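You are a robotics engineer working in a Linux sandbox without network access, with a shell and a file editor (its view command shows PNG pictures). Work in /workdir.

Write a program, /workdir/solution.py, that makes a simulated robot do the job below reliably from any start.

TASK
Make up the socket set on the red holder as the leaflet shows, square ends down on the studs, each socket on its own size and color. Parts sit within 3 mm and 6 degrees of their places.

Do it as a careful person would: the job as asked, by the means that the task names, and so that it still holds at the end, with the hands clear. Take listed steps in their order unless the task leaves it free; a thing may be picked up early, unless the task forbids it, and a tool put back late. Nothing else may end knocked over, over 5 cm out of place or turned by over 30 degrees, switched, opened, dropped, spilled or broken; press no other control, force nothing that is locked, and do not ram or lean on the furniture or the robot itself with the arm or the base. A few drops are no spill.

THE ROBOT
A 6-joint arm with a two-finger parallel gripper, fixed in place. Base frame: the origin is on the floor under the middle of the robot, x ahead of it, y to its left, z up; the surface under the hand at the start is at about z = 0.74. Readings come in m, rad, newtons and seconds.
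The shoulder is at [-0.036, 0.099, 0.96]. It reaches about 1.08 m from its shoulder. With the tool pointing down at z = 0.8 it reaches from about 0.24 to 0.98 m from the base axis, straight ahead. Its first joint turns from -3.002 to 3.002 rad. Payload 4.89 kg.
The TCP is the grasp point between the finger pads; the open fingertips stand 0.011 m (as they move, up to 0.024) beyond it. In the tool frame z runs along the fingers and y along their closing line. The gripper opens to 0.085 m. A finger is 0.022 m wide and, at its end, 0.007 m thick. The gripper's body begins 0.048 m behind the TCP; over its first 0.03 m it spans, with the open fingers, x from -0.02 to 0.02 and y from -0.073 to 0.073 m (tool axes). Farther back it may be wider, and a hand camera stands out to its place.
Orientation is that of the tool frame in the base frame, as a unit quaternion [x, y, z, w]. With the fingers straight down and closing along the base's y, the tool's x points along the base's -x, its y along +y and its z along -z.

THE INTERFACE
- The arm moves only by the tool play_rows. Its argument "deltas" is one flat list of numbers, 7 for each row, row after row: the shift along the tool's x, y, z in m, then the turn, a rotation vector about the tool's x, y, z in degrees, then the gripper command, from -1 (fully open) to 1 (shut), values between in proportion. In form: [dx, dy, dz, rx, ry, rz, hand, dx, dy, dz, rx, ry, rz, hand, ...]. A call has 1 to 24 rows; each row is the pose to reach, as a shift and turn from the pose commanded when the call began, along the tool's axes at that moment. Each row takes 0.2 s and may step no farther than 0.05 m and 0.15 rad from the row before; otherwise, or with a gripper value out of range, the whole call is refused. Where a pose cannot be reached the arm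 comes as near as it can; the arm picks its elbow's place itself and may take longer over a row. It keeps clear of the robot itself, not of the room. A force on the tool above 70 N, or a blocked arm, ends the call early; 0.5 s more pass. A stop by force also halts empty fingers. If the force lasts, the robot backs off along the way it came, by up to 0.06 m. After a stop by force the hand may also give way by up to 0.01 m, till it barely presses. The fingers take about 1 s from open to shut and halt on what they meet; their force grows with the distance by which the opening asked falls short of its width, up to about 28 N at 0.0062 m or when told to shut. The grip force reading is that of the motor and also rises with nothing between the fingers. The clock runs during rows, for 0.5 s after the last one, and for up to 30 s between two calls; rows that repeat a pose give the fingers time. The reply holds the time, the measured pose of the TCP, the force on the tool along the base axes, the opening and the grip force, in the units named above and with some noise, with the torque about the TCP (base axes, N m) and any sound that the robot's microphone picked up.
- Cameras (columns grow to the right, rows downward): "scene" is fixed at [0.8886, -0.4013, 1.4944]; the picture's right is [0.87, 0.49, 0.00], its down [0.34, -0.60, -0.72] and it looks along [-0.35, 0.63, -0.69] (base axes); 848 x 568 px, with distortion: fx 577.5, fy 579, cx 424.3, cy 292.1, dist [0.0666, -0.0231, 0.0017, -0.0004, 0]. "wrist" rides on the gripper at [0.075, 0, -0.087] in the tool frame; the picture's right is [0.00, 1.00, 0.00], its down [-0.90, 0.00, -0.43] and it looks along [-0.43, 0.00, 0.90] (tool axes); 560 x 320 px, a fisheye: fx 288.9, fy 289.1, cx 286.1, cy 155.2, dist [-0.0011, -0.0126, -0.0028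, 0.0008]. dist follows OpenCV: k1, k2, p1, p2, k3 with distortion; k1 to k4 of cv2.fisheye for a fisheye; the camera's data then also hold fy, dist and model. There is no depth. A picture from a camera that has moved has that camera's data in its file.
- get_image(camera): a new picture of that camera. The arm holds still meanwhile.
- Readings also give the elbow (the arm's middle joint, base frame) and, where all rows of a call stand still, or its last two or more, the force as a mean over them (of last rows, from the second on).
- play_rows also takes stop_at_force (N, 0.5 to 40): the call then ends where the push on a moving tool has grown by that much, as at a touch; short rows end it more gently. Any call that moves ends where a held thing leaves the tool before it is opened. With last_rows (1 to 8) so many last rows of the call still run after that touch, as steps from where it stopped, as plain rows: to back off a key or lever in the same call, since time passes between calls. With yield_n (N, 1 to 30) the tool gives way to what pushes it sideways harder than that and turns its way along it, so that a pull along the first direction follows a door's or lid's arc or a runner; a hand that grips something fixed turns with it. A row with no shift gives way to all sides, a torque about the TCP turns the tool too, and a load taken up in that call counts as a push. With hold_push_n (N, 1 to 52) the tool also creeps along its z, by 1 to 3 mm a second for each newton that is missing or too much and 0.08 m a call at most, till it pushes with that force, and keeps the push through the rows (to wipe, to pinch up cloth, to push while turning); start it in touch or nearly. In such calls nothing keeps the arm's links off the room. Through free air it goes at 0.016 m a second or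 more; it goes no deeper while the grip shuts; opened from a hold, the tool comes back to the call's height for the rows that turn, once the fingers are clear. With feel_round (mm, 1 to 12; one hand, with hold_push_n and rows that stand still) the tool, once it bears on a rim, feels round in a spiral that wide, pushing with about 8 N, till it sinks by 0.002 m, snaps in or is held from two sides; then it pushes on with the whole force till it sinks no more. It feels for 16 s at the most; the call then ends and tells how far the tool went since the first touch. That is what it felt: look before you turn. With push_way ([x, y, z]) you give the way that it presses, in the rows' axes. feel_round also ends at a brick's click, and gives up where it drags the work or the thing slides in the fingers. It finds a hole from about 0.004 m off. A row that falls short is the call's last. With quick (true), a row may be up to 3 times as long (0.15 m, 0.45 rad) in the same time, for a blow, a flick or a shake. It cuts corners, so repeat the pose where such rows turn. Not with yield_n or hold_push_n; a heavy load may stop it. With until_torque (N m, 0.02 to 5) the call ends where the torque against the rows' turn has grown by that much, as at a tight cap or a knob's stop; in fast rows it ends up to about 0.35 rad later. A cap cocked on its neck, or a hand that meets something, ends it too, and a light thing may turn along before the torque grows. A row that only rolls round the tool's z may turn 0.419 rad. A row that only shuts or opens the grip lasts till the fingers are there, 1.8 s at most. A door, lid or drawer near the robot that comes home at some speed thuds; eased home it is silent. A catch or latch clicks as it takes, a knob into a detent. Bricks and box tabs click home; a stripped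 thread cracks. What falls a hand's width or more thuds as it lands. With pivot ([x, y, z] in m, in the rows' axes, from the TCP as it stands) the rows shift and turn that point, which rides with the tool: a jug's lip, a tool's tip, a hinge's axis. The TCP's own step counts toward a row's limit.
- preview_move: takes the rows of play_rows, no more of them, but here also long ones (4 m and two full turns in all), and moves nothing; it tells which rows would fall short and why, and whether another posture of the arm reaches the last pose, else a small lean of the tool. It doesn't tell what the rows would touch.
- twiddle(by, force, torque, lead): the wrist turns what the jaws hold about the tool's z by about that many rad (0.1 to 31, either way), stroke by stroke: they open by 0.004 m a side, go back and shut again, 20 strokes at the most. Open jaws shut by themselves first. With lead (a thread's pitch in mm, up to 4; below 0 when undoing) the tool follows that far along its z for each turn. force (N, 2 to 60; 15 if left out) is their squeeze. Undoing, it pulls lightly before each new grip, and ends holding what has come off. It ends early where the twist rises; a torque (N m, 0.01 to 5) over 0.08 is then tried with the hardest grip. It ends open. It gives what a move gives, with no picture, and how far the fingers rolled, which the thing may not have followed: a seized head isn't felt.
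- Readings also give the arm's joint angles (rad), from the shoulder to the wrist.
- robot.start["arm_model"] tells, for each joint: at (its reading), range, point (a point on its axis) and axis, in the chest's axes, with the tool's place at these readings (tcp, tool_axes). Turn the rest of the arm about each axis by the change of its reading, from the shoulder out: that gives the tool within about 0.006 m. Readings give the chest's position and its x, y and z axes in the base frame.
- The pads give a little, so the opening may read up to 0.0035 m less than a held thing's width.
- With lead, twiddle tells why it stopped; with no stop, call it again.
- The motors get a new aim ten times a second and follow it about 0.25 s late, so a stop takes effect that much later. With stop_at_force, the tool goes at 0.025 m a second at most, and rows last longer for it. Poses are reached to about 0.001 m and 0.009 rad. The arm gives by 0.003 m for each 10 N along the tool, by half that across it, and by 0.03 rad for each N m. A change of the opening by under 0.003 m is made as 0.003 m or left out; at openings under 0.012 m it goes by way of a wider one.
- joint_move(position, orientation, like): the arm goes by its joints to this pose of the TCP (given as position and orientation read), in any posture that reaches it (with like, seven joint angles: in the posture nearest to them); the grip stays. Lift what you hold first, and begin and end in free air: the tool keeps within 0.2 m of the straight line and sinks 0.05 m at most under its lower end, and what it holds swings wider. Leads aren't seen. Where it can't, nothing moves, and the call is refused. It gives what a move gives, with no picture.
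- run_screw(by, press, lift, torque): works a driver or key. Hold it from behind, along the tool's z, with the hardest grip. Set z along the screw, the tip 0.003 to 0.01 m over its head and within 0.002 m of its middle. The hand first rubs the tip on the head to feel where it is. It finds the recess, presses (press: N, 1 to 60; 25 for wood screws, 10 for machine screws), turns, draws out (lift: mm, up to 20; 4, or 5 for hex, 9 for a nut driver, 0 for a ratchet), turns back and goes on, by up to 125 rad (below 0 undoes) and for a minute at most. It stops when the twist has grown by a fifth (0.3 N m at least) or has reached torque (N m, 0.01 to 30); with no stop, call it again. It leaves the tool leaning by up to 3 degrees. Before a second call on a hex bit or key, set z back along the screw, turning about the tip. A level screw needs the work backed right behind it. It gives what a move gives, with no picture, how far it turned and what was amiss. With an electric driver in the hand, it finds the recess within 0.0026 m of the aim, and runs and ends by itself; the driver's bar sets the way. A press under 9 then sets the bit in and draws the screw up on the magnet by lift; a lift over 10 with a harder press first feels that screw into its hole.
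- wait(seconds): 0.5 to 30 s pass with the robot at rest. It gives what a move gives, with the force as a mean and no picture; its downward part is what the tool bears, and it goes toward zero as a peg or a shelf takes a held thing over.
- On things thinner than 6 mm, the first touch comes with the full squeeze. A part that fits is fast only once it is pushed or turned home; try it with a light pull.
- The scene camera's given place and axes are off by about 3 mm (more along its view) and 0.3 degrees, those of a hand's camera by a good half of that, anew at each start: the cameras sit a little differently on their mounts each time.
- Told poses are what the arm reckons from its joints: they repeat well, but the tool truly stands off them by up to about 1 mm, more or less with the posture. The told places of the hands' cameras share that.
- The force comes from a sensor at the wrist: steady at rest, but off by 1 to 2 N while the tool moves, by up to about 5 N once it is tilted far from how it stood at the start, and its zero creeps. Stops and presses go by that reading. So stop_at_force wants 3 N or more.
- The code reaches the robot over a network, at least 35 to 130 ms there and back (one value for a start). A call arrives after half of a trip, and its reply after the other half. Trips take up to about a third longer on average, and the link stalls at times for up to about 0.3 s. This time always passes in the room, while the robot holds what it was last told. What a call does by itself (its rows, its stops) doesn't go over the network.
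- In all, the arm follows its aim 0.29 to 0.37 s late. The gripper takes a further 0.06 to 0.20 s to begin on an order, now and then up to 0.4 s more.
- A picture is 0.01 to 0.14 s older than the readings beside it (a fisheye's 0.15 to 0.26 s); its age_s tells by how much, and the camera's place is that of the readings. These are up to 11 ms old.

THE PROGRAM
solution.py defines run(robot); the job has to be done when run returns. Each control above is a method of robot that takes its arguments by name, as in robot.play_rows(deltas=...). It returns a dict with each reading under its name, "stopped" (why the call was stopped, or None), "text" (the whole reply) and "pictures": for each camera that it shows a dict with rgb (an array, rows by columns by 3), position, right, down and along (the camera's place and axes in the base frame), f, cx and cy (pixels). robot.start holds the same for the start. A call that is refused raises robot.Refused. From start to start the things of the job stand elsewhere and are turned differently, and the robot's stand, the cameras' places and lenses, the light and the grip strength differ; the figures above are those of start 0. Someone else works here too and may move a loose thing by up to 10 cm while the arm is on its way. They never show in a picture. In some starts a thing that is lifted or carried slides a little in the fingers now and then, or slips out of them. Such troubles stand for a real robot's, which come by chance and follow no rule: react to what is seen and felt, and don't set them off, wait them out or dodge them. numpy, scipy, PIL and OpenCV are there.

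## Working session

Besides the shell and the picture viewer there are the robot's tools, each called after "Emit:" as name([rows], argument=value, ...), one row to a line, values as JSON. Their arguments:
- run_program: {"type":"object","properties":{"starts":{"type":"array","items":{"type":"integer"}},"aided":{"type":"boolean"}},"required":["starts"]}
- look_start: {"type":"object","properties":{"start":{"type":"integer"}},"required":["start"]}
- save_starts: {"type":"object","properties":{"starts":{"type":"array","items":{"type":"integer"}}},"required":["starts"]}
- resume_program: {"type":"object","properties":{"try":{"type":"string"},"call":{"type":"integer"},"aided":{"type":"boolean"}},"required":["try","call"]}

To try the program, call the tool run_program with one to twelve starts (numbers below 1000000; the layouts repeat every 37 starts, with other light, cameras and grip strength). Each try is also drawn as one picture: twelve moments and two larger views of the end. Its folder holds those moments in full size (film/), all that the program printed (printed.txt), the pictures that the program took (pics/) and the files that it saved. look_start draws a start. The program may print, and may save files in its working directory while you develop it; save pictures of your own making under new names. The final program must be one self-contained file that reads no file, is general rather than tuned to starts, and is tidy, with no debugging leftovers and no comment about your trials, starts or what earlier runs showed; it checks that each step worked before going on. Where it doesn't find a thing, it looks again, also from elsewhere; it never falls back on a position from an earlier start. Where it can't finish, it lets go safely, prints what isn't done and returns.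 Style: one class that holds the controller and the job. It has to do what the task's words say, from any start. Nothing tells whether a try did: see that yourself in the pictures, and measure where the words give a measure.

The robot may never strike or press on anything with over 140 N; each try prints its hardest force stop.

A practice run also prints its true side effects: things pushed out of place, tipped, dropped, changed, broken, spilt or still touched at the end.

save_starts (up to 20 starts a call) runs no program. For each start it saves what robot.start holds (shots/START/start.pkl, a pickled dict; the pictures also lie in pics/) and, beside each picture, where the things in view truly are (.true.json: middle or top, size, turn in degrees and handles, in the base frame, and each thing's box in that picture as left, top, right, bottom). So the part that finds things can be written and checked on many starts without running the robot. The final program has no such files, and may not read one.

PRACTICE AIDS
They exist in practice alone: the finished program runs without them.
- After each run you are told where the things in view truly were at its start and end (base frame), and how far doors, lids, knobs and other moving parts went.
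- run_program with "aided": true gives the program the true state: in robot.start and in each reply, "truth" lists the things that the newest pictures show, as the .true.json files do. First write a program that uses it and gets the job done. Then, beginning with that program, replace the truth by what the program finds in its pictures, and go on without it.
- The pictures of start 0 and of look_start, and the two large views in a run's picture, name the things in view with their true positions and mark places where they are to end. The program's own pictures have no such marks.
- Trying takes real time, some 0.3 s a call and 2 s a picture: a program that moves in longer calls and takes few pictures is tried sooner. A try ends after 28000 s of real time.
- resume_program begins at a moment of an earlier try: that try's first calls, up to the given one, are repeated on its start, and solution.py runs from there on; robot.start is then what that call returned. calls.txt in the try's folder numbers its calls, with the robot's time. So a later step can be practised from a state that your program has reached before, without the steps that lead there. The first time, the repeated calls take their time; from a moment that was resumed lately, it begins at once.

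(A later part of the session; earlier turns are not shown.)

```bash
cd /workdir && sed -n 165,174p src/10_body.py; sed -n 1,32p src/15_cues.py; cat src/20_motion.py src/30_views.py
```

```text
def leaflet_axes(frame):
    """The board's axes as matrix columns: to the right, up the board and out of its face."""
    right, back = heading(frame[3]), heading(frame[3] + np.pi / 2)
    slant = back * np.sin(LEAFLET_LEAN) + UP * np.cos(LEAFLET_LEAN)
    return np.stack([right, slant, np.cross(right, slant)], -1)


class Trouble(Exception):
    """A step did not work out."""


def darkness(tones):
    return np.clip((0.22 - brightest(tones)) / 0.1, 0, 1)


def metal_match(tones):
    return np.clip((tones.min(-1) / (brightest(tones) + 1e-3) - 0.15) / 0.25, 0, 1) * (1 - darkness(tones))


def plain_metal(tones):
    return np.clip((tones.min(-1) / (brightest(tones) + 1e-3) - 0.45) / 0.25, 0, 1) * (1 - darkness(tones))


def colour_match(tones, size):
    """How much tones look like the band of a size."""
    hue, saturation, value = np.moveaxis(cv2.cvtColor(
        np.float32(tones).reshape(1, -1, 3), cv2.COLOR_RGB2HSV).reshape(tones.shape), -1, 0)
    if HUES[size] is None:
        return np.clip((0.3 - saturation) / 0.12, 0, 1) * np.clip((value - 0.25) / 0.2, 0, 1)
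    slack = (7, 7, 12, 30, 16, 16)[size]
    return (np.clip(2 - np.abs(wrap(hue - HUES[size], 360)) / slack, 0, 1)
            * np.clip((saturation - 0.25) / 0.3, 0, 1) * np.clip((value - 0.08) / 0.08, 0, 1))


def sighted(view, points):
    """The pixels of points, whether nothing known hides them, and the pixels to a metre there."""
    pixels, offset = project(view, points), points - view.position
    distance = np.sqrt(np.einsum("...i,...i", offset, offset))
    return pixels, np.float32(sample(view.depth, pixels) > distance), view.focal[0] / distance




class SocketSet:
    """The controller and the job."""

    def __init__(self, robot):
        self.robot = robot
        self.reply = robot.start
        self.shoulder = np.add(robot.start["chest position"], robot.start["arm_model"]["point"][0])
        self.opening = FULL_OPENING
        self.mount = np.zeros(6)
        self.steps = make_parts()
        self.parts = sum(self.steps, [])
        self.holder = self.leaflet = self.rest = self.table = self.held = None
        self.take_measured_pose()

    # ---- The arm ----

    def measured(self):
        """The tool's position and axes as last read."""
        return np.array(self.reply["position"]), Rotation.from_quat(self.reply["orientation"]).as_matrix()

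    def measured_pose(self):
        position, axes = self.measured()
        return np.r_[position, tool_angles(axes)]

    def take_measured_pose(self):
        self.commanded = self.measured()
        self.pose = self.unwound(self.measured_pose())

    def unwound(self, pose):
        """The same pose with its yaw in the turn that the last joint can reach."""
        bearing = self.posture(pose).bearing
        return np.r_[pose[:3], bearing + wrap(pose[3] - bearing), pose[4:]]

    def posture(self, poses, spare=1.0):
        """Whether the arm reaches poses with some room to spare, and the balls round its wrist and forearm there."""
        axes = tool_axes(poses[..., 3:])
        wrist = poses[..., :3] - 0.242 * axes[..., 2]
        offset = wrist - self.shoulder
        level = np.hypot(offset[..., 0], offset[..., 1])
        bearing = bearing_of(offset) - np.arcsin(0.134 / np.maximum(level, 0.134))
        side = heading(bearing + np.pi / 2)
        link = np.cross(side, axes[..., 2])
        bent, link = np.linalg.norm(link, axis=-1), unit(link)
        roll = np.arctan2((np.cross(link, axes[..., 0]) * axes[..., 2]).sum(-1), (link * axes[..., 0]).sum(-1))
        middle = wrist + 0.1 * link
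        first = middle - 0.127 * side
        out = first - self.shoulder - 0.007 * side
        stretch = np.linalg.norm(out, axis=-1)
        cos = np.clip((stretch ** 2 + 0.392 ** 2 - 0.425 ** 2) / (2 * 0.392 * stretch), -1, 1)[..., None]
        forearm = np.cross(unit(out), side) * np.sqrt(1 - cos ** 2) - unit(out) * cos
        centres = [wrist + axes[..., 2] * 0.045, wrist, wrist - axes[..., 2] * 0.03, wrist + link * 0.05, middle,
                   middle + link * 0.03, middle - side * 0.06, first - side * 0.03]
        centres = np.stack(centres + [first + forearm * length for length in (0, 0.06, 0.12, 0.18)], -2)
        elbow = ((out + forearm * 0.392) * heading(bearing)).sum(-1)
        reached = ((stretch < 0.814 - 0.009 * spare) & (np.minimum(stretch, level) > 0.23 + 0.02 * spare)
                   & (elbow > 0.03 * spare - 0.1) & (bent > 0.4 + 0.1 * spare) & (np.abs(roll) < 3.0 - 0.13 * spare))
        return Record(reached=reached, bearing=bearing,
                      balls=np.concatenate([centres, np.full(centres.shape[:-1] + (1,), 0.05)], -1))

    def play(self, poses, pressing=False, **options):
        """Plays poses as rows. Afterwards the commanded pose is brought back in line with the readings."""
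        position, axes = self.commanded
        deltas = []
        for pose in poses:
            turn = Rotation.from_matrix(axes.T @ tool_axes(pose[3:])).as_rotvec(degrees=True)
            deltas += [*(pose[:3] - position) @ axes, *turn, 1 - 2 * self.opening / FULL_OPENING]
        self.reply = self.robot.play_rows(deltas=[float(value) for value in deltas], **options)
        self.pose = np.array(poses[-1])
        self.commanded = self.pose[:3], tool_axes(self.pose[3:])
        position, axes = self.measured()
        shift = np.linalg.norm(position - self.commanded[0])
        turn = Rotation.from_matrix(axes.T @ self.commanded[1]).magnitude()
        if self.reply["stopped"] or not pressing and (shift > 0.9 * MM or turn > 0.6 * DEG):
            self.take_measured_pose()
        if self.held and self.reply["gripper_width"] < self.held.width - 0.005:
            part, place, self.held = self.held.part, middle_of(self.carried()), None
            self.lose(part, place)
            raise Trouble(f"the {part.name} slipped out of the fingers")
        return self.reply["stopped"]

    def glide(self, *goals, speed=0.22):
        """Moves through free air along straight lines, easing into and out of each."""
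        calls, start = [[]], self.pose
        for goal in goals:
            change = goal - start
            length = max(np.linalg.norm(change[:3]) / (0.2 * speed), np.abs(change[3:]).sum() / 0.13)
            if length > 0.002:
                count = int(length) + 3
                pace = np.minimum(np.minimum(np.arange(1, count + 1), np.arange(count, 0, -1)), 3) / 3
                pace = pace if pace.sum() >= length else np.ones(count)
                rows = [start + change * share for share in np.cumsum(pace) / pace.sum()]
                if len(calls[-1]) + len(rows) > 22 and calls[-1]:
                    calls.append([])
                calls[-1] += rows
            start = goal
        calls[-1] += [goals[-1]] * 2
        for rows in calls:
            for first in range(0, len(rows), 24):
                if self.play(rows[first:first + 24]):
                    raise Trouble(f"a move was stopped: {self.reply['stopped']}")
        if np.linalg.norm(self.measured()[0] - goals[-1][:3]) > 0.01:
            raise Trouble("the arm fell short of a pose")

    def creep(self, goal, force=None):
        """Moves slowly where the hand or its load may touch something. Tells whether it got through."""
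        change = goal - self.pose
        count = int(min(max(np.linalg.norm(change[:3]) / 0.004, np.abs(change[3:]).sum() / (2 * DEG)), 20)) + 1
        rows = [self.pose + change * share for share in np.arange(1, count + 1) / count] + [goal] * 3
        return not self.play(rows, pressing=True, **({"stop_at_force": force} if force else {}))

    def set_fingers(self, opening):
        self.opening = opening
        self.play([self.pose] * 2, pressing=True)

    # ---- Keeping clear ----

    def placed(self, without=None):
        """The parts whose place is known, perhaps without one of them."""
        return [part for part in self.parts if part.foot is not None and not (without and without.name == part.name)]

    def leaflet_boxes(self):
        """The leaflet's board and its prop, each as (middle, axes, half sizes)."""
        axes, (width, slant) = leaflet_axes(self.leaflet), LEAFLET_SIZE
        return [(self.leaflet[:3] + axes @ (0, slant / 2, -0.015), axes, (width / 2 + 0.006, slant / 2 + 0.008, 0.02)),
                (to_world(self.leaflet, (0, 0.13, 0.04)), spun(self.leaflet[3]), (0.17, 0.07, 0.04))]

    def rest_boxes(self):
        """The base and the posts of the ratchet's rest."""
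        return [(to_world(self.rest, (x, 0, half[2])), spun(self.rest[3]), half)
                for x, *half in REST] if self.rest is not None else []

    def solids(self, without=None):
        """What stands on the table, as cylinders and boxes."""
        cylinders = [rod for part in self.placed(without) for rod in rods(part)]
        boxes = self.rest_boxes() + ([] if self.leaflet is None else self.leaflet_boxes())
        if self.holder is not None:
            axes = spun(self.holder[3])
            boxes.append((to_world(self.holder, (0, 0, 0)), axes, PLATE))
            boxes.append((to_world(self.holder, (*CRADLE[:2], 0)), axes, (0.008, 0.016, CRADLE[2])))
            cylinders.append((to_world(self.holder, (*BOSS[:2], 0)), UP, BOSS[2], 0.015))
            cylinders += [(to_world(self.holder, (x, y, 0)), UP, STUD_TOP, 0.008)
                          for x in STUD_X for y in (DEEP_ROW, SHORT_ROW)]
        return cylinders, boxes

    def gaps(self, points, without=None, within=0.06):
        """The distance from points to the nearest solid on the table, counted up to a limit."""
        flat = points.reshape(-1, 3)
        gap = np.full(len(flat), float(within))
        cylinders, boxes = self.solids(without)
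        for solid, distance, top, size in (
                [(rod, rod_distance, abs(rod[1][2]) * rod[2] + np.hypot(*rod[1][:2]) * rod[3], np.hypot(*rod[2:]))
                 for rod in cylinders]
                + [(box, box_distance, np.abs(box[1][2]) @ box[2], np.linalg.norm(box[2])) for box in boxes]):
            near = np.flatnonzero((flat[:, 2] < solid[0][2] + top + within)
                                  & (np.abs(flat[:, 0] - solid[0][0]) < size + within)
                                  & (np.abs(flat[:, 1] - solid[0][1]) < size + within))
            gap[near] = np.minimum(gap[near], distance(flat[near], solid))
        return gap.reshape(points.shape[:-1])

    def clearance(self, poses, opening=None, without=None, load=None, spare=1.0):
        """The room that hand, wrist and load have at each pose; -1 where the arm does not reach."""
        poses = np.asarray(poses, float)
        arm = self.posture(poses, spare)
        room = np.full(poses.shape[:-1], -1.0)
        near = poses[arm.reached]
        hand = hand_balls(self.opening if opening is None else opening)
        hand = hand if load is None else np.vstack([hand, load])
        points = near[:, None, :3] + hand[:, :3] @ tool_axes(near[:, 3:]).transpose(0, 2, 1)
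        wrist = arm.balls[arm.reached]
        room[arm.reached] = np.minimum.reduce([
            (self.gaps(points[:, :6], without, 0.09) - hand[:6, 3]).min(-1, initial=1) - 0.004,
            (self.gaps(points[:, 6:], without, 0.04) - hand[6:, 3]).min(-1, initial=1),
            (self.gaps(wrist[..., :3], without, 0.1) - wrist[..., 3]).min(-1, initial=1) - 0.008,
            (points[..., 2] - hand[:, 3]).min(-1, initial=1) - TABLE + 0.002,
            (wrist[..., 2] - wrist[..., 3]).min(-1, initial=1) - TABLE - 0.008])
        return room

    def on_table(self, points, margin=0.0):
        """Whether points lie over the stretch of table on which things were seen to stand."""
        return np.array([cv2.pointPolygonTest(self.table, (float(point[0]), float(point[1])), True) > margin
                         for point in points])

    def line_clearance(self, start, goal, **more):
        change = goal - start
        count = int(max(np.linalg.norm(change[:3]) / 0.015, np.abs(change[3:]).max() / (8 * DEG))) + 2
        return self.clearance(start + change * np.linspace(0, 1, count)[:, None], spare=0, **more)

    def carried(self):
        """The held part where it is now."""
        position, axes = self.measured()
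        return imagined(self.held.part, position + axes @ self.held.foot, axes @ self.held.turn)

    def load_balls(self):
        """Balls round the held part, in tool axes."""
        return np.array([(*middle + axis * along, radius)
                         for middle, axis, half, radius in rods(imagined(self.held.part, self.held.foot, self.held.turn))
                         for along in np.linspace(-1, 1, 2 + int(half / 0.004)) * max(half - radius / 4, 0)])

    def inward(self, pose):
        """The change of pose that draws the tool towards the shoulder, for each metre."""
        return unit(np.r_[self.shoulder[:2] - pose[:2], 0, 0, 0, 0])

    def within_reach(self, pose):
        """A pose shifted towards the shoulder or away from it just so far that the arm reaches it."""
        poses = pose + np.outer(sorted(span(0.2, 0.004), key=abs), self.inward(pose))
        return poses[self.posture(poses, spare=0.2).reached.argmax()]

    def ways(self, start, goal):
        """Ways from one pose to another as lists of poses, the low and short ones first."""
        aside = np.r_[heading(bearing_of(goal - start) + np.pi / 2), 0, 0, 0]
        ways = []
        for rise in (0, 0.015, 0.03, 0.045, 0.06, 0.08, 0.1, 0.15, 0.2, 0.26):
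            first, last = (np.r_[pose[:2], max(start[2], goal[2]) + rise, pose[3:]] for pose in (start, goal))
            ways.append((rise, [first, last]))
            for share in (0.3, 0.5, 0.7) if self.held and rise < 0.05 else ():
                for swerve in (-0.09, -0.06, -0.03, 0.03, 0.06, 0.09):
                    via = first + (last - first) * share + aside * swerve
                    if self.on_table(via[None])[0]:
                        ways.append((rise + abs(swerve) / 4, [first, via, last]))
            for pull in (0.05, 0.1, 0.17, 0.25):
                inner = [pose + pull * self.inward(pose) for pose in (first, last)]
                ways += [(rise + pull + 0.03, [first, *inner, last]), (rise + pull + 0.04, inner)]
        return [way for _, way in sorted(ways, key=lambda option: option[0])]

    def clear_above(self, pose, **more):
        """The lowest pose at or straight above a given one that has ample room, or else the most."""
        poses = pose + RISE * np.arange(0, 0.17, 0.01)[:, None]
        return poses[np.minimum(self.clearance(poses, spare=0.2, **more), AMPLE_ROOM).argmax()]

    def travel(self, goal):
        """Goes to a pose by the lowest way that is clear. Where room is short at either end, it goes straight up or down."""
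        more = {"load": self.load_balls()} if self.held else {}
        goal = self.unwound(np.asarray(goal, float))
        start, end = self.clear_above(self.within_reach(self.pose), **more), self.clear_above(goal, **more)
        need = np.clip(self.clearance([start, end], spare=0, **more).min(), 0.003, AMPLE_ROOM) - 0.001
        for way in [[]] + self.ways(start, end):
            way = [start, *way, end]
            if all(self.line_clearance(first, last, **more).min() >= need for first, last in zip(way[:-1], way[1:])):
                return self.glide(*way, goal, speed=0.14 if self.held else 0.22)
        raise Trouble("there is no clear way for the arm")

    # ---- Pictures ----

    def look(self, camera="wrist"):
        return self.view_of(self.robot.get_image(camera=camera)["pictures"][camera], camera == "wrist")

    def view_of(self, picture, on_hand):
        """A picture with its camera and a mask of what neither the robot nor the lens's rim hides."""
        rgb = np.asarray(picture["rgb"], np.float32)
        view = Record(rgb=rgb, grey=rgb.mean(-1), fisheye=picture.get("model") == "fisheye", on_hand=on_hand,
                      focal=(picture["f"], picture.get("fy", picture["f"])), centre=(picture["cx"], picture["cy"]),
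                      dist=picture.get("dist", np.zeros(5)), told=(np.array(picture["position"], float), np.array(
                          [picture["right"], picture["down"], picture["along"]], float)))
        self.place_camera(view, self.mount if on_hand else np.zeros(6))
        position, axes = self.measured()
        free = np.zeros(view.grey.shape, np.uint8)
        free[2:-2, 2:-2] = 1
        if on_hand:
            rows, columns = np.indices(free.shape)
            free[np.hypot(columns - view.centre[0], rows - view.centre[1]) > 1.04 * view.focal[0]] = 0
            for half, outline in finger_links(self.reply["gripper_width"]):
                corners = position + np.array([(x, *yz) for x in (-half, half) for yz in outline]) @ axes.T
                hull = cv2.convexHull(np.round(project(view, corners)).astype(np.int32))
                cv2.fillConvexPoly(free, hull, 0)
                cv2.polylines(free, [hull], True, 0, 7)
        else:
            wrist, elbow = self.posture(self.measured_pose()).balls[:, :3], np.array(self.reply["elbow"])
            shares = np.linspace(0, 1, 12)[:, None]
            for point in np.vstack([wrist, position - axes[:, 2] * (0.02 + 0.2 * shares),
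                                    elbow + (wrist[8] - elbow) * shares]):
                radius = 0.08 * view.focal[0] / max((point - view.position) @ view.axes[2], 0.1)
                cv2.circle(free, tuple(int(value) for value in project(view, point)), int(radius), 0, -1)
        view.free = free.astype(np.float32)
        return view

    @staticmethod
    def place_camera(view, mount):
        """Sets a view's camera off its told place by a shift and a turn in its own axes."""
        position, axes = view.told
        view.position = position + mount[:3] @ axes
        view.axes = turned(mount[3:]).T @ axes

    @staticmethod
    def viewpoints(target, yaw, tilt, distance):
        """Tool poses from which the hand camera looks straight at a point."""
        angles = np.column_stack([yaw.ravel(), tilt.ravel(), np.zeros(yaw.size)])
        sight = tool_axes(angles + (0, CAMERA_LEAN, 0))[..., 2]
        return np.hstack([target - sight * distance.reshape(-1, 1) - tool_axes(angles) @ CAMERA_AT, angles])

    def look_at(self, target, yaw, distance, tilt=12 * DEG, part=None, unlike=(), floor=0.1):
        """Takes a picture of a point from a clear place as near as may be to the one asked for."""
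        turn, lean, farther = np.meshgrid(span(180, 10)[1:] * DEG, np.array([-12, 0, 12, 24]) * DEG,
                                          (0, 0.02, 0.045, 0.08, 0.13))
        poses = self.viewpoints(target, yaw + turn, tilt + lean, distance + farther)
        cost = (np.abs(turn) / (40 * DEG) + np.abs(lean) / (15 * DEG) + farther / 0.03).ravel()
        for other in unlike:
            cost += np.maximum(80 * DEG - np.abs(wrap(poses[:, 3] - other)), 0) / (8 * DEG)
        cameras = poses[:, :3] + tool_axes(poses[:, 3:]) @ CAMERA_AT
        sight = target + (cameras - target)[:, None] * np.linspace(0.12, 1, 25)[:, None]
        cost += 6 * np.clip(1 - self.gaps(sight, part, 0.02).min(-1) / 0.015, 0, 2)
        usable = np.flatnonzero(self.posture(poses).reached & (poses[:, 2] > TABLE + floor))
        for index in usable[np.argsort(cost[usable])][:120]:
            if self.clearance(poses[index:index + 1])[0] > 0.015:
                self.travel(poses[index])
                return self.look()
        raise Trouble("there is no place to look from")
```

```bash
cd /workdir && cat src/45_score.py src/50_parts.py
```

```text
    # ---- Finding the parts ----

    def prepare(self, views, part=None):
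        """Adds to views their colours relative to the table's, and the depth of the solids that may hide a part.

        A part without a band could be taken for things that look like it, so what lies before those counts as hidden.
        """
        shapes = [(rod_corners(rod), other.black) for other in self.placed(part) for rod in rods(other)]
        shapes += [(box_corners(box), False) for box in self.rest_boxes() if part and part.kind != "ratchet"]
        strip = lattice((0, 0.1), np.linspace(0, 1, 6)).reshape(-1, 3)
        shapes += [(self.leaflet[:3] + (strip + (left, 0, 0)) * (*LEAFLET_SIZE, 0) @ leaflet_axes(self.leaflet).T, True)
                   for left in np.linspace(-0.5, 0.4, 10)]
        for view in views:
            if not hasattr(view, "tones"):
                pixels = project(view, to_world(self.bench(), lattice(span(0.5, 0.01), span(0.2, 0.01))))
                rgb = sample(view.rgb, pixels)[sample(view.free, pixels) > 0.99]
                plain = rgb[(np.ptp(rgb, axis=1) < 0.3 * rgb.mean(1)) & (rgb.mean(1) > 35)]
                table = np.median(plain if len(plain) > 30 else view.rgb[view.free > 0], 0)
                view.tones = cv2.GaussianBlur(view.rgb / np.float32(table), (0, 0), 0.6)
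            view.depth = np.full(view.free.shape, 9, np.float32)
            distances = [np.linalg.norm(corners - view.position, axis=1).mean() for corners, _ in shapes]
            for index in np.argsort(distances)[::-1]:
                corners, dark = shapes[index]
                if (unit(corners - view.position) @ view.axes[2]).min() > 0.2:
                    hull = cv2.convexHull(np.round(project(view, corners)).astype(np.int32))
                    alike = part and part.size is None and (dark or not part.black)
                    cv2.fillConvexPoly(view.depth, hull, 0 if alike else distances[index])
                    if alike:
                        cv2.polylines(view.depth, [hull], True, 0, 5)
            view.depth *= view.free
        return views

    def resting_places(self, part, centre, reach, fallen):
        """Groups of (middles, ways) in which a part could stand, or else lie, within reach of a point."""
        ratchet = part.kind == "ratchet"
        radius, step = (HANDLE[-1, 2], 0.006) if ratchet else (part.radius, 0.004)
        ground = to_world(np.r_[centre[:2], self.holder[2], self.bench()[3]],
                          lattice(span(reach[0] + part.length / 2, step), span(reach[1] + part.length / 2, step)))
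        inner = (np.abs((ground - centre[:3]) @ spun(self.bench()[3]))[..., :2] <= reach).all(-1)
        floor = np.full(ground.shape[:2], 1.0, np.float32)
        for level in np.arange(0, 0.055 if fallen else 0.001, 0.0025):
            unknown = floor == 1
            free = self.gaps(ground[unknown] + UP * (radius + level), part, radius) > radius - 0.002
            floor[unknown] = np.where(free, level, 1)
        floor[(floor > 0) & (box_distance(ground, self.leaflet_boxes()[0]) < radius + 0.04)] = 1
        standing = (ground + UP * (floor[..., None] + part.length / 2))[inner & (floor < 0.03)]
        groups = [] if ratchet else [(standing, way + 0 * standing) for way in (UP, -UP)[:1 + fallen]]
        if not (fallen or ratchet):
            return groups
        along = np.linspace(-1, 1, 3 + int(part.length / 0.015)) * (part.length - radius) / 2
        slopes = np.array([0, 1, -1, 2, -2, 3, -3, 4, -4] if fallen else [0]) * min(0.011 / part.length, 0.25)
        inner &= floor < 1
        cells, middles, ways = np.indices(floor.shape)[::-1].transpose(1, 2, 0)[inner], [], []
        for yaw in np.arange(0, 360, 4 if ratchet else 10 if part.length > 0.05 else 15) * DEG:
            floors = 1 - sample(1 - floor, cells[:, None] + np.round(along[:, None] * heading(yaw)[:2] / step))
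            if ratchet:
                floors[:, 0] += 0.01
            needs = (floors[:, None] - slopes[:, None] * along).max(-1)
            height, slope = needs.min(-1), slopes[needs.argmin(-1)]
            rests = height < 0.06
            height = height + radius if fallen else 0 * height + ON_REST + HANDLE_HEIGHT
            middles.append((ground[inner] + UP * height[:, None])[rests])
            ways.append(unit(heading(yaw + self.bench()[3]) + UP * slope[rests, None]))
        return groups + [(np.vstack(middles), np.vstack(ways))]

    def refine(self, part, views, reach=0.004):
        """A copy of a part in the pose near its own that views suggest, with its likeness as its score.

        One that lies is taken to have settled on the table, the plate or the rest where that fits nearly as well.
        """

        def sinking(points):
            return -np.minimum(self.gaps(points, part, 0), points[..., 2] - self.holder[2]).min(-1)

        def rolling(copy):
            return [spine_of(copy)] * (part.size is None and not part.black)

        ratchet, level = part.kind == "ratchet", abs(part.turn[2, 2]) > 0.9999
        if ratchet and level and abs(part.foot[2] - self.holder[2] - ON_REST) < 0.0005:
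            return polish(part, views, np.eye(3)[:2], UP, reach)
        if level and not ratchet:
            if heights_of(part)[0] < self.holder[2] + 0.001:
                return polish(part, views, np.eye(3)[:2], rolling(part), reach)
            return polish(part, views, np.eye(3), rolling(part), reach, sinking)
        free = polish(part, views, np.eye(3), [*part.turn.T[int(ratchet):2 + ratchet], *rolling(part)], reach, sinking)
        middle, spine = middle_of(free), spine_of(free)
        floor = self.holder[2] + PLATE[2] * (np.abs((middle - self.holder[:3]) @ spun(self.holder[3])) < PLATE)[:2].all()
        if ratchet and abs(middle[2] - self.holder[2] - ON_REST - HANDLE_HEIGHT) < 0.004 and floor == self.holder[2]:
            rested = polish(imagined(part, *poses_along(
                part, np.r_[middle[:2], floor + ON_REST + HANDLE_HEIGHT], unit(spine * (1, 1, 0)),
                roll_of(free) - wrap(roll_of(free), 60 * DEG))), views, np.eye(3)[:2], UP, reach)
        elif abs(spine[2]) < 0.45 and heights_of(free)[0] < floor + 0.008:
            rested = settled(free, floor)
            rested = polish(rested, views, np.eye(3)[:2], [UP, *rolling(rested)], reach)
        else:
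            return free
        return rested if sinking(skin_of(rested)) < 0.003 and rested.score > free.score - 0.07 else free

    def rolled(self, part, middle, way, views, fallen):
        """Copies of a part along a line at the likeliest rolls about it. A fallen ratchet's handle is fitted first."""
        rolls, slides = np.arange(0, 90 if part.kind == "extension" else 1, 15) * DEG, [0]
        if part.kind == "ratchet" and fallen:
            handle = imagined(part, *poses_along(part, middle, way), whole=False)
            handle = polish(handle, views, np.eye(3), handle.turn.T[1:], 0.007)
            middle, way, rolls, slides = middle_of(handle), spine_of(handle), span(180, 10)[1:] * DEG, span(0.012, 0.003)
        poses = [poses_along(part, middle + way * slide, way, roll) for roll in rolls for slide in slides]
        scores = likeness(part, *zip(*poses), views, 0.0025)
        best = poses[scores.argmax()]
        other = poses[(scores * [np.trace(turn.T @ best[1]) < 2.6 for _, turn in poses]).argmax()]
        return [imagined(part, *pose) for pose in (best, other)[:1 + (len(slides) > 1)]]

    def candidates(self, part, views, centre, reach, fallen):
        """Copies of a part in the poses that views suggest near a point, the likeliest first."""
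        found, rough = [], imagined(part, None, None, whole=not fallen)
        self.prepare(views, part)
        for middles, ways in self.resting_places(part, centre, reach, fallen):
            if not len(middles):
                continue
            lying = abs(ways[0, 2]) < 0.99
            best = np.argsort(-hunch(part, middles, ways, views))[:16000 if lying and fallen else 4000]
            middles, ways = middles[best], ways[best]
            scores = likeness(rough, *poses_along(part, middles, ways), views, 0.004 if lying else 0.003)
            for _ in range(5 if lying else 2):
                index = scores.argmax()
                found += [self.refine(copy, views, 0.006 if lying and part.kind != "ratchet" else 0.004)
                          for copy in self.rolled(part, middles[index], ways[index], views, fallen)]
                scores[(np.linalg.norm(middles - middles[index], axis=1) < 0.012) & (ways @ ways[index] > 0.8)] = 0
        return sorted((copy for copy in found if all(np.linalg.norm(middle_of(copy) - place) > 0.02
                                                     for place in part.ruled_out)), key=lambda copy: -copy.score)

    @staticmethod
    def adopt(part, found):
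        part.foot, part.turn, part.score = found.foot, found.turn, found.score

    def doubt(self, part):
        """Rules out the place of a part that could not be gripped there, unless it was plain to see."""
        if part.score < SURE:
            part.ruled_out.append(middle_of(part))
            self.lose(part, middle_of(part) if part.last_place is None else part.last_place)

    @staticmethod
    def lose(part, place):
        part.foot, part.seated, part.set_down, part.last_place = None, False, False, place

    def views_round(self, point, distance, count, turn=0.0):
        """Pictures of a point from evenly spread sides."""
        self.opening = FULL_OPENING
        yaws = sorted(self.unwound(np.r_[point, self.bench()[3] + turn + index * 2 * np.pi / count, 0, 0])[3]
                      for index in range(count))
        yaws = yaws if abs(yaws[0] - self.pose[3]) < abs(yaws[-1] - self.pose[3]) else yaws[::-1]
        return [self.look_at(point, yaw, distance, tilt=0, floor=0.14) for yaw in yaws]

    def close_views(self, part, floor=0.1):
        """Close pictures of a part from different sides."""
        self.opening = FULL_OPENING
        shots = ((-0.05, 0.2), (-0.05, 0.2), (0.04, 0.24)) if part.kind == "ratchet" else ((0, 0.18), (0, 0.18))
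        return [self.look_at(middle_of(part) + UP * 0.004 + spine_of(part) * along, self.pose[3], distance, part=part,
                             floor=floor, unlike=[self.pose[3]] * (index > 0))
                for index, (along, distance) in enumerate(shots)]

    def survey(self, views):
        """Finds the parts as they stand at the start, the easiest first."""
        for side in (-1, 1):
            views = views + self.views_round(to_world(self.bench(), (side * 0.34, 0.02, 0.02)), 0.33, 4)
        for part in sorted(self.parts, key=lambda part: {"ratchet": 1, "adapter": 3, "extension": 4}.get(
                part.kind, 2 * (part.size == len(HUES) - 1))):
            reach = (0.35, 0.3) if part.kind == "ratchet" else (0.6, 0.33)
            found = self.candidates(part, views, self.holder, reach, fallen=False)
            self.note("survey", part.name, [round(copy.score, 2) for copy in found])
            if found and found[0].score > PRESENT - 0.05:
                self.adopt(part, found[0])
                if part.kind == "ratchet":
                    self.rest = np.r_[part.foot[:2], self.holder[2], bearing_of(part.turn[:, 0])]
        points = [*to_world(self.holder, lattice(PLATE[0] * np.array([-1, 1]), PLATE[1] * np.array([-1, 1])).reshape(-1, 3))]
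        self.table = cv2.convexHull(np.float32(points + [middle_of(part) for part in self.placed()])[:, :2].copy())

    def review(self, views, without=None):
        """Checks that the loose parts which views show are still where they were."""
        for part in self.placed(without):
            if not part.seated and likeness(part, part.foot, part.turn, self.prepare(views, part), 0.002)[0] < GONE:
                found = self.refine(part, views)
                self.note("review", part.name, found.score)
                if found.score > PRESENT:
                    self.adopt(part, found)
                elif found.score < UNSEEN + 0.05:
                    self.lose(part, middle_of(part))

    def inspect(self, part):
        """Measures a part's pose from close by, and checks its neighbours on the way."""
        views = self.prepare(self.close_views(part), part)
        found = self.refine(part, views)
        if np.linalg.norm(middle_of(found) - middle_of(part)) > 0.003:
            found = self.refine(found, views)
        self.note("inspect", found.score, (middle_of(found) - middle_of(part)) / MM)
        if found.score < PRESENT:
            self.lose(part, middle_of(part))
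            raise Trouble(f"the {part.name} is no longer where it was")
        if part.size is not None and is_upright(found):
            found.turn = spun(read_yaw(found, views))
        self.adopt(part, found)
        known = len(self.placed())
        self.review(views, part)
        if len(self.placed()) < known:
            raise Trouble(f"a neighbour of the {part.name} is no longer where it was")

    def shows_seated(self, part, views):
        """Whether views show a part right down on its seat."""
        seat, rises = to_world(self.holder, part.seat), np.arange(-4, 18) * MM
        self.prepare(views, part)
        for view in views if part.kind == "adapter" else ():
            black_disc = rod_corners((seat - UP * 0.001, UP, 0.0005, DISC_RADII[-1] + 0.0015))
            cv2.fillConvexPoly(view.depth, cv2.convexHull(np.round(project(view, black_disc)).astype(np.int32)), 0)
        scores = likeness(part, seat + UP * rises[:, None], spun(self.holder[3]), views)
        self.note("seated?", part.name, rises[scores.argmax()] / MM, scores.max(), scores[rises < 0.0035].max())
        return scores[rises < 0.0035].max() > max(PRESENT - 0.09 * (part.kind == "adapter"), scores.max() - 0.05)

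    def searches(self, part):
        """Ever wider sets of pictures in which to search for a part, each with the stretch that it covers."""
        if part.last_place is not None:
            place = np.r_[part.last_place[:2], TABLE + 0.02]
            yield self.views_round(place, 0.27, 4, part.searches * 0.6), place, (0.17, 0.17)
        for places, distance, count in ((((-0.34, 0), (0, 0), (0.34, 0)), 0.33, 4),
                                        (((-0.45, 0), (-0.22, 0.1), (-0.15, -0.15), (0, 0.13), (0.15, -0.15),
                                          (0.22, 0.1), (0.45, 0)), 0.25, 3)):
            yield [view for place in places for view in self.views_round(
                to_world(self.bench(), (*place, 0.02)), distance, count, 0.8 * part.searches)], self.holder, (0.64, 0.36)

    def seek(self, part):
        """Searches for a part that has been moved or has fallen, looking closely at each likely place."""
        part.searches += 1
        pictures, checked = [], []
        for views, centre, reach in self.searches(part):
            pictures += views
            self.fit_holder(views)
            self.review(views)
            at_seat = imagined(part, to_world(self.holder, part.seat), spun(self.holder[3]))
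            if self.shows_seated(part, views) and self.shows_seated(part, self.close_views(at_seat, floor=0.125)):
                part.seated = True
                return self.set_holder(self.holder)
            found = self.candidates(part, views, centre, reach, fallen=True)[:4]
            for index, copy in enumerate(found):
                self.note("candidate", copy.score, middle_of(copy), copy.turn[:, 2])
                if copy.score < PRESENT - 0.07 or any(is_near(copy, other) for other in found[:index]):
                    continue
                earlier = [other for other in checked if is_near(copy, other)]
                try:
                    pictures += [] if earlier else self.close_views(copy, floor=0.125)
                except Trouble:
                    continue
                near = [view for view in pictures if np.linalg.norm(view.position - middle_of(copy)) < 0.33]
                rivals = self.candidates(part, near, middle_of(copy), (0.016, 0.016), fallen=True)
                best = max(rivals + [self.refine(copy, near)], key=lambda rival: rival.score)
                self.note("checked", best.score, middle_of(best), best.turn[:, 2])
                if best.score > SURE:
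                    return self.adopt(part, best)
                checked = [other for other in checked if not is_near(copy, other)] + [best]
        if checked and (best := max(checked, key=lambda copy: copy.score)).score > PRESENT:
            self.adopt(part, best)
        else:
            part.ruled_out = []

    def check_seats(self, parts):
        """Looks whether parts are on their seats; those that are not count as lost."""
        self.opening = FULL_OPENING
        along = np.array([part.seat[0] for part in parts])
        views = [self.look_at(to_world(self.holder, (x, 0, 0.04)), self.holder[3] + np.pi / 2, 0.27, 20 * DEG, floor=0.125)
                 for x in (-0.12, 0.0, 0.13) if np.abs(along - x).min() < 0.08]
        self.fit_holder(views)
        for part in parts:
            if not (self.shows_seated(part, views) or self.shows_seated(part, views + self.close_views(part, 0.125))):
                self.lose(part, middle_of(part))
```

```bash
cd /workdir && cat src/70_handle.py src/80_job.py
```

```text
    # ---- Planning a grip ----

    @staticmethod
    def grip_places(part):
        """Where a part can be gripped, each as (point, width, whether by its ends); the usual place first."""
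        axis = part.turn[:, 2]
        if part.kind == "ratchet":
            return [(part.foot + part.turn @ (BALANCE + off, 0, HANDLE_HEIGHT), part.width, False)
                    for off in (0, -0.015, 0.015)]
        usual = part.grip_height if axis[2] > 0.97 else min(part.grip_height, 0.6 * part.height)
        places = [(part.foot + axis * usual, part.width, False)]
        for low, high, radius in part.profile[np.diff(part.profile[:, :2])[:, 0] > 0.02]:
            places += [(part.foot + axis * height, 2 * radius, False)
                       for height in np.linspace(low + 0.007, high - 0.007, 2 + int((high - low) / 0.025))]
        if abs(axis[2]) < 0.6:
            places += [(middle_of(part) + unit(np.cross(axis, UP)) * off, part.height, True) for off in (0, -0.007, 0.007)]
        return places

    @staticmethod
    def grip_rolls(part):
        """The rolls about a part's length at which to grip it. The ratchet's handle twists unless held by its flats."""
        if part.kind != "ratchet":
            return span(30, 15) * DEG if is_lying(part) else [0]
        roll = roll_of(part)
        flats = wrap(roll - 30 * DEG, 60 * DEG) + span(60, 60) * DEG
        return [roll] * int(abs(roll) < 2 * DEG) + [flat for flat in flats if abs(flat) < 45 * DEG]

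    def grasps(self, part, tilt, roll=0.0, place=None, skew=None):
        """The grips on a part at one tilt and one roll about its length, each with the way it then sits in the hand.

        With a skew the grip is a tight and shallow one, for where room is short; it turns the part by that angle.
        """
        point, width, by_ends = place or self.grip_places(part)[0]
        gap, depth = (PICK_GAP, 0.012) if skew is None else (RELEASE_GAP + 0.0135 * abs(skew), 0.008)
        foot, turn = point + spun(skew or 0) @ (part.foot - point), spun(skew or 0) @ part.turn
        spine = spine_of(imagined(part, foot, turn))
        if is_lying(part):
            yaws = bearing_of(spine) + (np.array([0, 1]) + by_ends / 2) * np.pi
        else:
            yaws = bearing_of(turn[:, 0]) + np.arange(0, 360, 5) * DEG
        grasps, tip = [], fingertip(width)
        lowest = max(heights_of(part)[0], TABLE, point[2] - (min(part.radius, depth) if is_lying(part) else 1)) + 0.0032
        for yaw in yaws:
            axes = tool_axes((yaw, tilt, 0))
            closing = spine * np.sign(axes[:, 1] @ spine) if by_ends else unit(axes[:, 1] - spine * (axes[:, 1] @ spine))
            axes = turned(spine * roll) @ least_turn(axes[:, 1], closing) @ axes
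            if part.kind == "ratchet":
                width = ACROSS_FLATS if abs(axes[:, 1] @ turn[:, 1]) < 0.97 else part.width
            pose = np.r_[point - axes[:, 2] * (tip - part.grip_depth), tool_angles(axes)]
            corner = pose[2] + tip * axes[2, 2] - 0.011 * abs(axes[2, 0])
            pose += way_out(pose) * max(lowest - corner, 0)
            grasps.append(Record(part=part, pose=pose, width=width, gap=gap, foot=(foot - pose[:3]) @ axes,
                                 turn=axes.T @ turn, upright=tool_angles(turn.T @ axes)))
        return grasps

    @staticmethod
    def placing(hold, point, yaws, slant=None, anchor=(0, 0, 0)):
        """Tool poses that bring a point of the held part to a place; upright, unless a (tilt, roll) is given."""
        yaws = np.asarray(yaws, float)[..., None]
        angles = np.concatenate([yaws, 0 * yaws + (hold.upright[1:] if slant is None else slant)], -1)
        return np.concatenate([point - tool_axes(angles) @ (hold.foot + hold.turn @ anchor), angles], -1)

    def shaft_clearance(self, poses, hold, gap, least=-1):
        """The room that the hand, open round a part, has on its way in to poses; roughly, where it is under the least."""
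        poses, opening = np.reshape(poses, (-1, 6)), min(hold.width + 2 * gap, FULL_OPENING)
        rooms = self.clearance(poses, opening, hold.part)
        roomy = poses[rooms >= least, None]
        way = way_out(roomy) * np.array([0, 0.012, 0.03, 0.03, 0.03])[:, None] + np.outer((0, 0, 0, 0.025, 0.06), RISE)
        rooms[rooms >= least] = self.clearance(roomy + way, opening, hold.part).min(-1)
        return rooms

    def grip_rooms(self, grasps, least):
        """The room on the way in to each of some grips of one kind."""
        return self.shaft_clearance([grasp.pose for grasp in grasps], grasps[0], grasps[0].gap, least) if grasps else []

    @staticmethod
    def twists(part):
        """The turns about a seat at which a part's square may drop in: the likely ones, and all in their order."""
        likely = {"ratchet": [0], "deep": [0, 5, -5, -10, 10],
                  "short": [0, 4, -4, -29, -34, -25, 29, 34, 25]}.get(part.kind, [])
        sweep = [] if part.kind == "ratchet" else [*range(0, 46, 5), *range(-5, -46, -5)]
        return np.array(likely or sweep) * DEG, np.array(likely + sweep) * DEG

    def seat_yaws(self, hold):
        """The tool's yaws at which the held part's square lines up with the holder's."""
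        return self.holder[3] + hold.upright[0] + np.arange(1 if hold.part.kind == "ratchet" else 4) * np.pi / 2

    def plan_fitting(self, part, least):
        """The best grip that takes a part straight to its seat, and the tool's yaw there; or None."""
        ratchet = part.kind == "ratchet"
        if not (ratchet or part.turn[2, 2] > 0.97):
            return None
        seat, best = to_world(self.holder, part.seat), (-np.inf, None)
        window = span(np.abs(self.twists(part)[0]).max(), 5 * DEG)
        rolls = self.grip_rolls(part)
        for tilt, roll in sorted(((tilt, roll) for tilt in span(24, 8) * DEG for roll in rolls),
                                 key=lambda slant: np.abs(slant).sum()):
            if best[0] > 0.005 - 0.02 * abs(tilt) - 0.005 * abs(roll):
                break
            grasps = [grasp for grasp in self.grasps(part, tilt, roll) if np.abs(grasp.upright[1:]).max() < 50 * DEG]
            picking = self.grip_rooms(grasps, least)
            if max(picking, default=-1) < least:
                continue
            circle = self.holder[3] + np.arange(72) * 5 * DEG
            for index, (grasp, room) in enumerate(zip(grasps, picking)):
                if index == 0 or ratchet:
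                    placing = self.shaft_clearance(self.placing(grasp, seat, circle), grasp, 0, least - 0.001)
                for yaw in self.seat_yaws(grasp):
                    steps = np.round((yaw + window - circle[0]) / (5 * DEG)).astype(int) % 72
                    tightest = min(room, placing[steps].min() + 0.001)
                    pick, place = self.unwound(grasp.pose), self.unwound(self.placing(grasp, seat, yaw))
                    score = (min(tightest, 0.009) - 0.02 * abs(tilt) - 0.005 * max(abs(roll), abs(grasp.upright[2]))
                             - 0.0004 * (abs(pick[3] - self.pose[3]) + abs(place[3] - pick[3])))
                    if tightest >= least and score > best[0]:
                        best = score, (grasp, yaw)
        return best[1]

    def free_spots(self, part, near):
        """Places on the table, well within reach, with room all round; the best and nearest to a point first."""
        spots = to_world(np.r_[self.holder[:3], self.bench()[3]], lattice(span(0.45, 0.015), span(0.24, 0.015)).reshape(-1, 3))
        room = np.minimum(*(self.gaps(spots + UP * height, part, 0.1) for height in (0.005, 0.05)))
        reach = np.linalg.norm(spots[:, :2] - self.shoulder[:2], axis=1)
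        usable = self.on_table(spots, 0.01) & (room > part.radius + 0.02) & (reach > 0.42) & (reach < 0.86)
        cost = (np.linalg.norm(spots - near, axis=1) + 8 * (0.1 - room) + 2 * np.maximum(reach - 0.75, 0)
                + 0.1 * ~self.on_table(spots, 0.04))
        chosen = []
        for spot in spots[usable][np.argsort(cost[usable])]:
            if len(chosen) < 14 and all(np.linalg.norm(spot - other) > 0.035 for other in chosen):
                chosen.append(spot)
        return chosen

    def can_stand(self, part):
        """Whether the hand can get at a lying part at the slant from which it is stood up."""
        return any(min(self.grip_rooms([self.grasps(part, way * tilt * DEG)[index] for tilt in (36, 48)], 0)) > LEAST_ROOM
                   for index, way in ((0, -1), (1, 1)))

    def plan_resting(self, hold):
        """A pose that lays the held ratchet on its rest by a flat of its handle, as upright as may be; or None."""
        middle = to_world(self.rest, (hold.part.middle[0], 0, ON_REST + HANDLE_HEIGHT))
        for roll in np.array([0, 60, -60, 120, -120]) * DEG:
            foot, turn = poses_along(hold.part, middle, heading(self.rest[3]), roll)
            axes = turn @ hold.turn.T
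            pose = np.r_[foot - axes @ hold.foot, tool_angles(axes)]
            if axes[2, 2] < -0.65 and self.shaft_clearance(pose, hold, RELEASE_GAP)[0] > 0:
                return pose
        return None

    def plan_putting(self, hold, pose, spots, lay):
        """A clear pose that stands the held part on one of some spots, or lays it there; or None."""
        part, slant, yaws = hold.part, hold.upright[1:], pose[3] + span(180, 10)[1:] * DEG
        if part.kind == "ratchet" and self.rest is not None:
            return self.plan_resting(hold)
        if lay:
            axes = tool_axes(pose[3:])
            spine = axes @ spine_of(imagined(part, hold.foot, hold.turn))
            level = unit(spine * (1, 1, 0)) if abs(spine[2]) < 0.97 else heading(pose[3]) * np.sign(pose[4] * spine[2])
            slant = tool_angles(least_turn(spine, level) @ axes)[1:]
        for spot in spots if abs(slant[0]) < STEEPEST and abs(slant[1]) < 45 * DEG else ():
            poses = (self.placing(hold, spot + UP * part.radius, yaws, slant, part.middle) if lay
                     else self.placing(hold, spot, yaws))
            rooms = self.shaft_clearance(poses, hold, hold.gap, LEAST_ROOM)
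            turns = np.array([abs(self.unwound(place)[3] - self.unwound(pose)[3]) for place in poses])
            for index in np.argsort(0.001 * turns - np.minimum(rooms, 0.006)):
                axes = tool_axes(poses[index, 3:])
                copy = imagined(part, poses[index, :3] + axes @ hold.foot, axes @ hold.turn)
                if (rooms[index] >= LEAST_ROOM and self.gaps(skin_of(copy), part).min() > 0.015
                        and (not lay or self.on_table(skin_of(copy)[::5]).all() and self.can_stand(copy))):
                    return poses[index]
        return None

    def plan_moving(self, part, least, away_from=None):
        """A grip on a part and a pose that stands it on a free spot, or failing that lays it there; or None."""
        spots = [spot for spot in self.free_spots(part, middle_of(part))
                 if away_from is None or np.linalg.norm(spot - away_from) > 0.12]
        ratchet, lying, places = part.kind == "ratchet", is_lying(part), self.grip_places(part)
        lay = bool(lying or part.turn[2, 2] < 0)
        manners = [(False, places[0], None)] * (not ratchet) + [(True, places[0], None)] * lay + [
            (lay, place, skew * DEG) for skew in ((0, 12, -12, 24, -24) if lying and not ratchet else (0,)) for place in places]
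        for lay, place, skew in manners:
            options = []
            for roll in [0] if place[2] else self.grip_rolls(part):
                grasps = [grasp for tilt in span(60, 6 if lying else 12) * DEG if lying or not lay or abs(tilt) > np.pi / 2 - STEEPEST
                          for grasp in self.grasps(part, tilt, roll, place, skew)
                          if lay or np.abs(grasp.upright[1:]).max() < STEEPEST]
                for grasp, room in zip(grasps, self.grip_rooms(grasps, least)):
                    slant = max(abs(grasp.pose[4]), 0 if lay else abs(grasp.upright[1])) + abs(roll)
                    if room >= least:
                        options.append((min(room, 0.006) - 0.008 * slant - 0.05 * ratchet * grasp.turn[2, 2]
                                        - 0.0004 * abs(self.unwound(grasp.pose)[3] - self.pose[3]), grasp))
            for _, grasp in sorted(options, key=lambda option: -option[0])[:6]:
                pose = self.plan_putting(grasp, grasp.pose, spots, lay)
                if pose is not None:
                    return grasp, pose
        return None

    # ---- Handling ----

    def carrying(self, pose):
        """A pose raised so that the held part clears the studs."""
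        axes = tool_axes(pose[3:])
        lowest = heights_of(imagined(self.held.part, pose[:3] + axes @ self.held.foot, axes @ self.held.turn))[0]
        return pose + RISE * max(CARRY_HEIGHT - lowest, 0.02)

    def above(self, part, pose, width):
        """The pose on the way out from a grip at which the fingertips are just clear of the part's top."""
        axes = tool_axes(pose[3:])
        tip = pose[2] + fingertip(width) * axes[2, 2] - 0.011 * abs(axes[2, 0])
        return pose + way_out(pose) * max(heights_of(part)[1] + 0.007 - tip, 0.005)

    def pick(self, grasp):
        """Grips a part and lifts it."""
        part, pose = grasp.part, self.unwound(grasp.pose)
        near = self.above(part, pose, grasp.width)
        self.opening = min(grasp.width + 2 * grasp.gap, FULL_OPENING)
        self.travel(near + RISE * 0.012)
        if not self.creep(pose, force=10):
            raise Trouble(f"the fingers met something on their way to the {part.name}")
        self.set_fingers(0.0)
        width = self.reply["gripper_width"]
        self.note("grip", part.name, width)
        if abs(width - grasp.width) > (0.0012 if part.kind == "ratchet" else 0.003):
            self.let_go(part, max(width, grasp.width), grasp.gap)
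            self.doubt(part)
            raise Trouble(f"the fingers shut to {width / MM:.1f} mm on the {part.name}")
        grasp.foot = grasp.foot + (pose[:3] - self.measured()[0]) @ tool_axes(pose[3:]) * (1, 0, 1)
        self.held, part.foot, part.seated, part.searches, part.ruled_out = grasp, None, False, 0, []
        self.glide(self.pose + RISE * 0.012, self.carrying(self.pose), speed=0.1)

    def let_go(self, part, width, gap):
        """Opens the fingers a little and draws them off a part."""
        self.held = None
        self.set_fingers(min(width + 2 * gap, FULL_OPENING))
        self.take_measured_pose()
        clear = self.above(part, self.pose, self.opening)
        self.glide(clear, self.clear_above(clear, opening=FULL_OPENING), speed=0.1)

    def put(self, pose):
        """Lowers the held part till the table or the rest takes it, and lets go."""
        hold, part, pose = self.held, self.held.part, self.unwound(pose)
        self.travel(self.carrying(pose))
        self.creep(pose - RISE * 0.008, force=4)
        self.creep(self.pose + RISE * 0.0005)
        there = self.carried()
        if is_upright(there):
            there.turn = spun(bearing_of(there.turn[:, 0]))
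            there.foot[2] = self.holder[2] + ON_REST * (part.kind == "ratchet")
        self.adopt(part, there)
        part.set_down = is_upright(part) and part.kind != "ratchet"
        self.let_go(part, hold.width, RELEASE_GAP if part.kind == "ratchet" else hold.gap)

    def press(self, yaw, offset):
        """Presses the held part towards a point off its seat, and gives the height over the seat at which it stays."""
        seat = self.held.part.seat
        self.creep(self.placing(self.held, to_world(self.holder, seat + offset), yaw))
        height = self.carried().foot[2] - self.holder[2] - seat[2]
        self.note("press", round(height / MM, 1), np.round(offset / MM, 1), round((yaw - self.yaw0) / DEG),
                  self.reply["wrist_torque"][2], np.round(self.reply["contact_force"], 1))
        return height

    def is_caught(self, yaw, offset):
        """Whether the held part's square has caught: it then resists a twist either way, or the ratchet a shove."""
        felt = []
        for way in (1, -1):
            if self.held.part.kind == "ratchet":
                self.press(yaw, offset + (way * 0.003, 0, 0))
                felt.append(self.reply["contact_force"] @ heading(self.holder[3]) / 5)
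            else:
                self.press(yaw + way * 8 * DEG, offset)
                felt.append(self.reply["wrist_torque"][2] / 0.1)
        self.note("caught?", self.held.part.kind, felt[1] - felt[0])
        return felt[1] - felt[0] > 1

    def trials(self, yaw):
        """The yaws and the shifts off its seat at which to try the held part, as far as the hand has room."""
        hold = self.held
        if hold.part.kind == "ratchet":
            return [(yaw, heading(angle) * radius) for radius, count in ((0, 1), (0.0025, 6), (0.0048, 11))
                    for angle in np.arange(count) * 2 * np.pi / count]
        twists = self.twists(hold.part)[1]
        rooms = self.clearance(self.placing(hold, to_world(self.holder, hold.part.seat), yaw + twists),
                               hold.width, spare=0)
        return [(yaw + twist, 0 * UP) for twist in twists
                if not twist or rooms[(twists * twist >= 0) & (np.abs(twists) <= abs(twist))].min() > 0]

    def seat(self, yaw):
        """Carries the held part to its seat, feels for where its square drops in, and pushes it home."""
        hold, part = self.held, self.held.part
        self.travel(self.carrying(self.placing(hold, to_world(self.holder, part.seat), yaw)))
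        self.check_holder(self.prepare([self.look()])[0])
        seat = to_world(self.holder, part.seat)
        yaw = self.yaw0 = self.unwound(self.placing(hold, seat, yaw + min(wrap(self.seat_yaws(hold) - yaw), key=abs)))[3]
        self.travel(self.carrying(self.placing(hold, seat, yaw)))
        rise = 0.0 if part.kind == "ratchet" else 0.006
        for count, (yaw, shift) in enumerate(self.trials(yaw)):
            height = self.press(yaw, shift + UP * rise)
            stopped = height > rise + 0.002
            if (count == 0 or not stopped) and self.is_caught(yaw, shift + UP * (height + 0.004 * stopped)):
                for _ in range(3):
                    rise = height - 0.007
                    height = self.press(yaw, shift + UP * rise)
                    if height > rise + 0.0045:
                        break
                part.seated = True
                self.set_holder(self.holder)
                return self.let_go(part, hold.width, RELEASE_GAP)
            if count == 0 or not stopped:
                rise = height - 0.0055
        raise Trouble(f"the {part.name} did not go onto its seat")

    # ---- The job ----

    def note(self, *words):
        pass

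    def fit(self, part):
        """One step towards getting a part onto its seat: there directly, or else to a better place first."""
        self.inspect(part)
        for least in (LEAST_ROOM, 0, -0.003):
            if plan := self.plan_fitting(part, least):
                self.pick(plan[0])
                return self.seat(plan[1])
            plan = None if part.set_down else self.plan_moving(part, least)
            for other in sorted(self.placed(part), key=lambda other: np.linalg.norm(middle_of(other) - middle_of(part))):
                if not (plan or least < LEAST_ROOM or other.seated or other.set_down or other.kind == "ratchet"
                        or np.linalg.norm(middle_of(other) - middle_of(part)) > 0.09):
                    self.inspect(other)
                    plan = self.plan_moving(other, least, middle_of(part))
            if plan:
                self.pick(plan[0])
                return self.put(plan[1])
        part.set_down = False
        self.doubt(part)
        raise Trouble(f"there is no room to grip the {part.name}")

    def recover(self):
        """Leaves the hand empty and above the parts. What it holds goes to a free spot, or else straight down."""
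        for attempt in range(4):
            try:
                self.take_measured_pose()
                self.set_fingers(self.opening)
                if self.held:
                    self.glide(self.carrying(self.pose), speed=0.06)
                    part, there = self.held.part, middle_of(self.carried())
                    spots = self.free_spots(part, there)
                    for lay in (False, True) if attempt < 2 else ():
                        pose = self.held and self.plan_putting(self.held, self.pose, spots, lay)
                        if pose is not None:
                            self.put(pose)
                if self.held:
                    self.creep(self.pose - RISE * (heights_of(self.carried())[0] - TABLE), force=4)
                    there, width = self.carried(), self.held.width
                    self.lose(self.held.part, middle_of(there))
                    self.let_go(there, width, RELEASE_GAP)
                out = self.pose + way_out(self.pose) * 0.02
                top = self.within_reach(np.r_[out[:2], max(out[2], TABLE + 0.135), out[3:]])
                return self.glide(out, self.clear_above(top, opening=FULL_OPENING), speed=0.1)
            except (Trouble, self.robot.Refused) as trouble:
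                self.note("TROUBLE in recover", trouble)

    def make_up(self, step):
        """Seats the parts of one step of the leaflet, and looks whether they sit."""
        checked = False
        while True:
            lost = [part for part in self.parts if part.foot is None and part.searches < 3]
            waiting = [part for part in self.placed() if not part.seated and part.misses < 10
                       and any(part is other for other in step)]
            seated = [part for part in step if part.seated]
            try:
                if lost:
                    self.seek(lost[0])
                elif waiting:
                    part, checked = min(waiting, key=lambda part: part.misses // 4), False
                    part.misses += 1
                    self.fit(part)
                elif checked or not seated:
                    return
                else:
                    checked = True
                    self.check_seats(seated)
            except (Trouble, self.robot.Refused) as trouble:
                self.note("TROUBLE", trouble)
                self.recover()

    def work(self):
        try:
            self.survey(self.find_bench())
            for step in self.steps + [self.parts]:
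                self.make_up(step)
        except (Trouble, self.robot.Refused) as trouble:
            print(f"Stopped: {trouble}.")
        self.recover()
        missing = [part.name for part in self.parts if not part.seated]
        print(f"Not done: {', '.join(missing)}." if missing else "The socket set is made up.")


def run(robot):
    SocketSet(robot).work()
```

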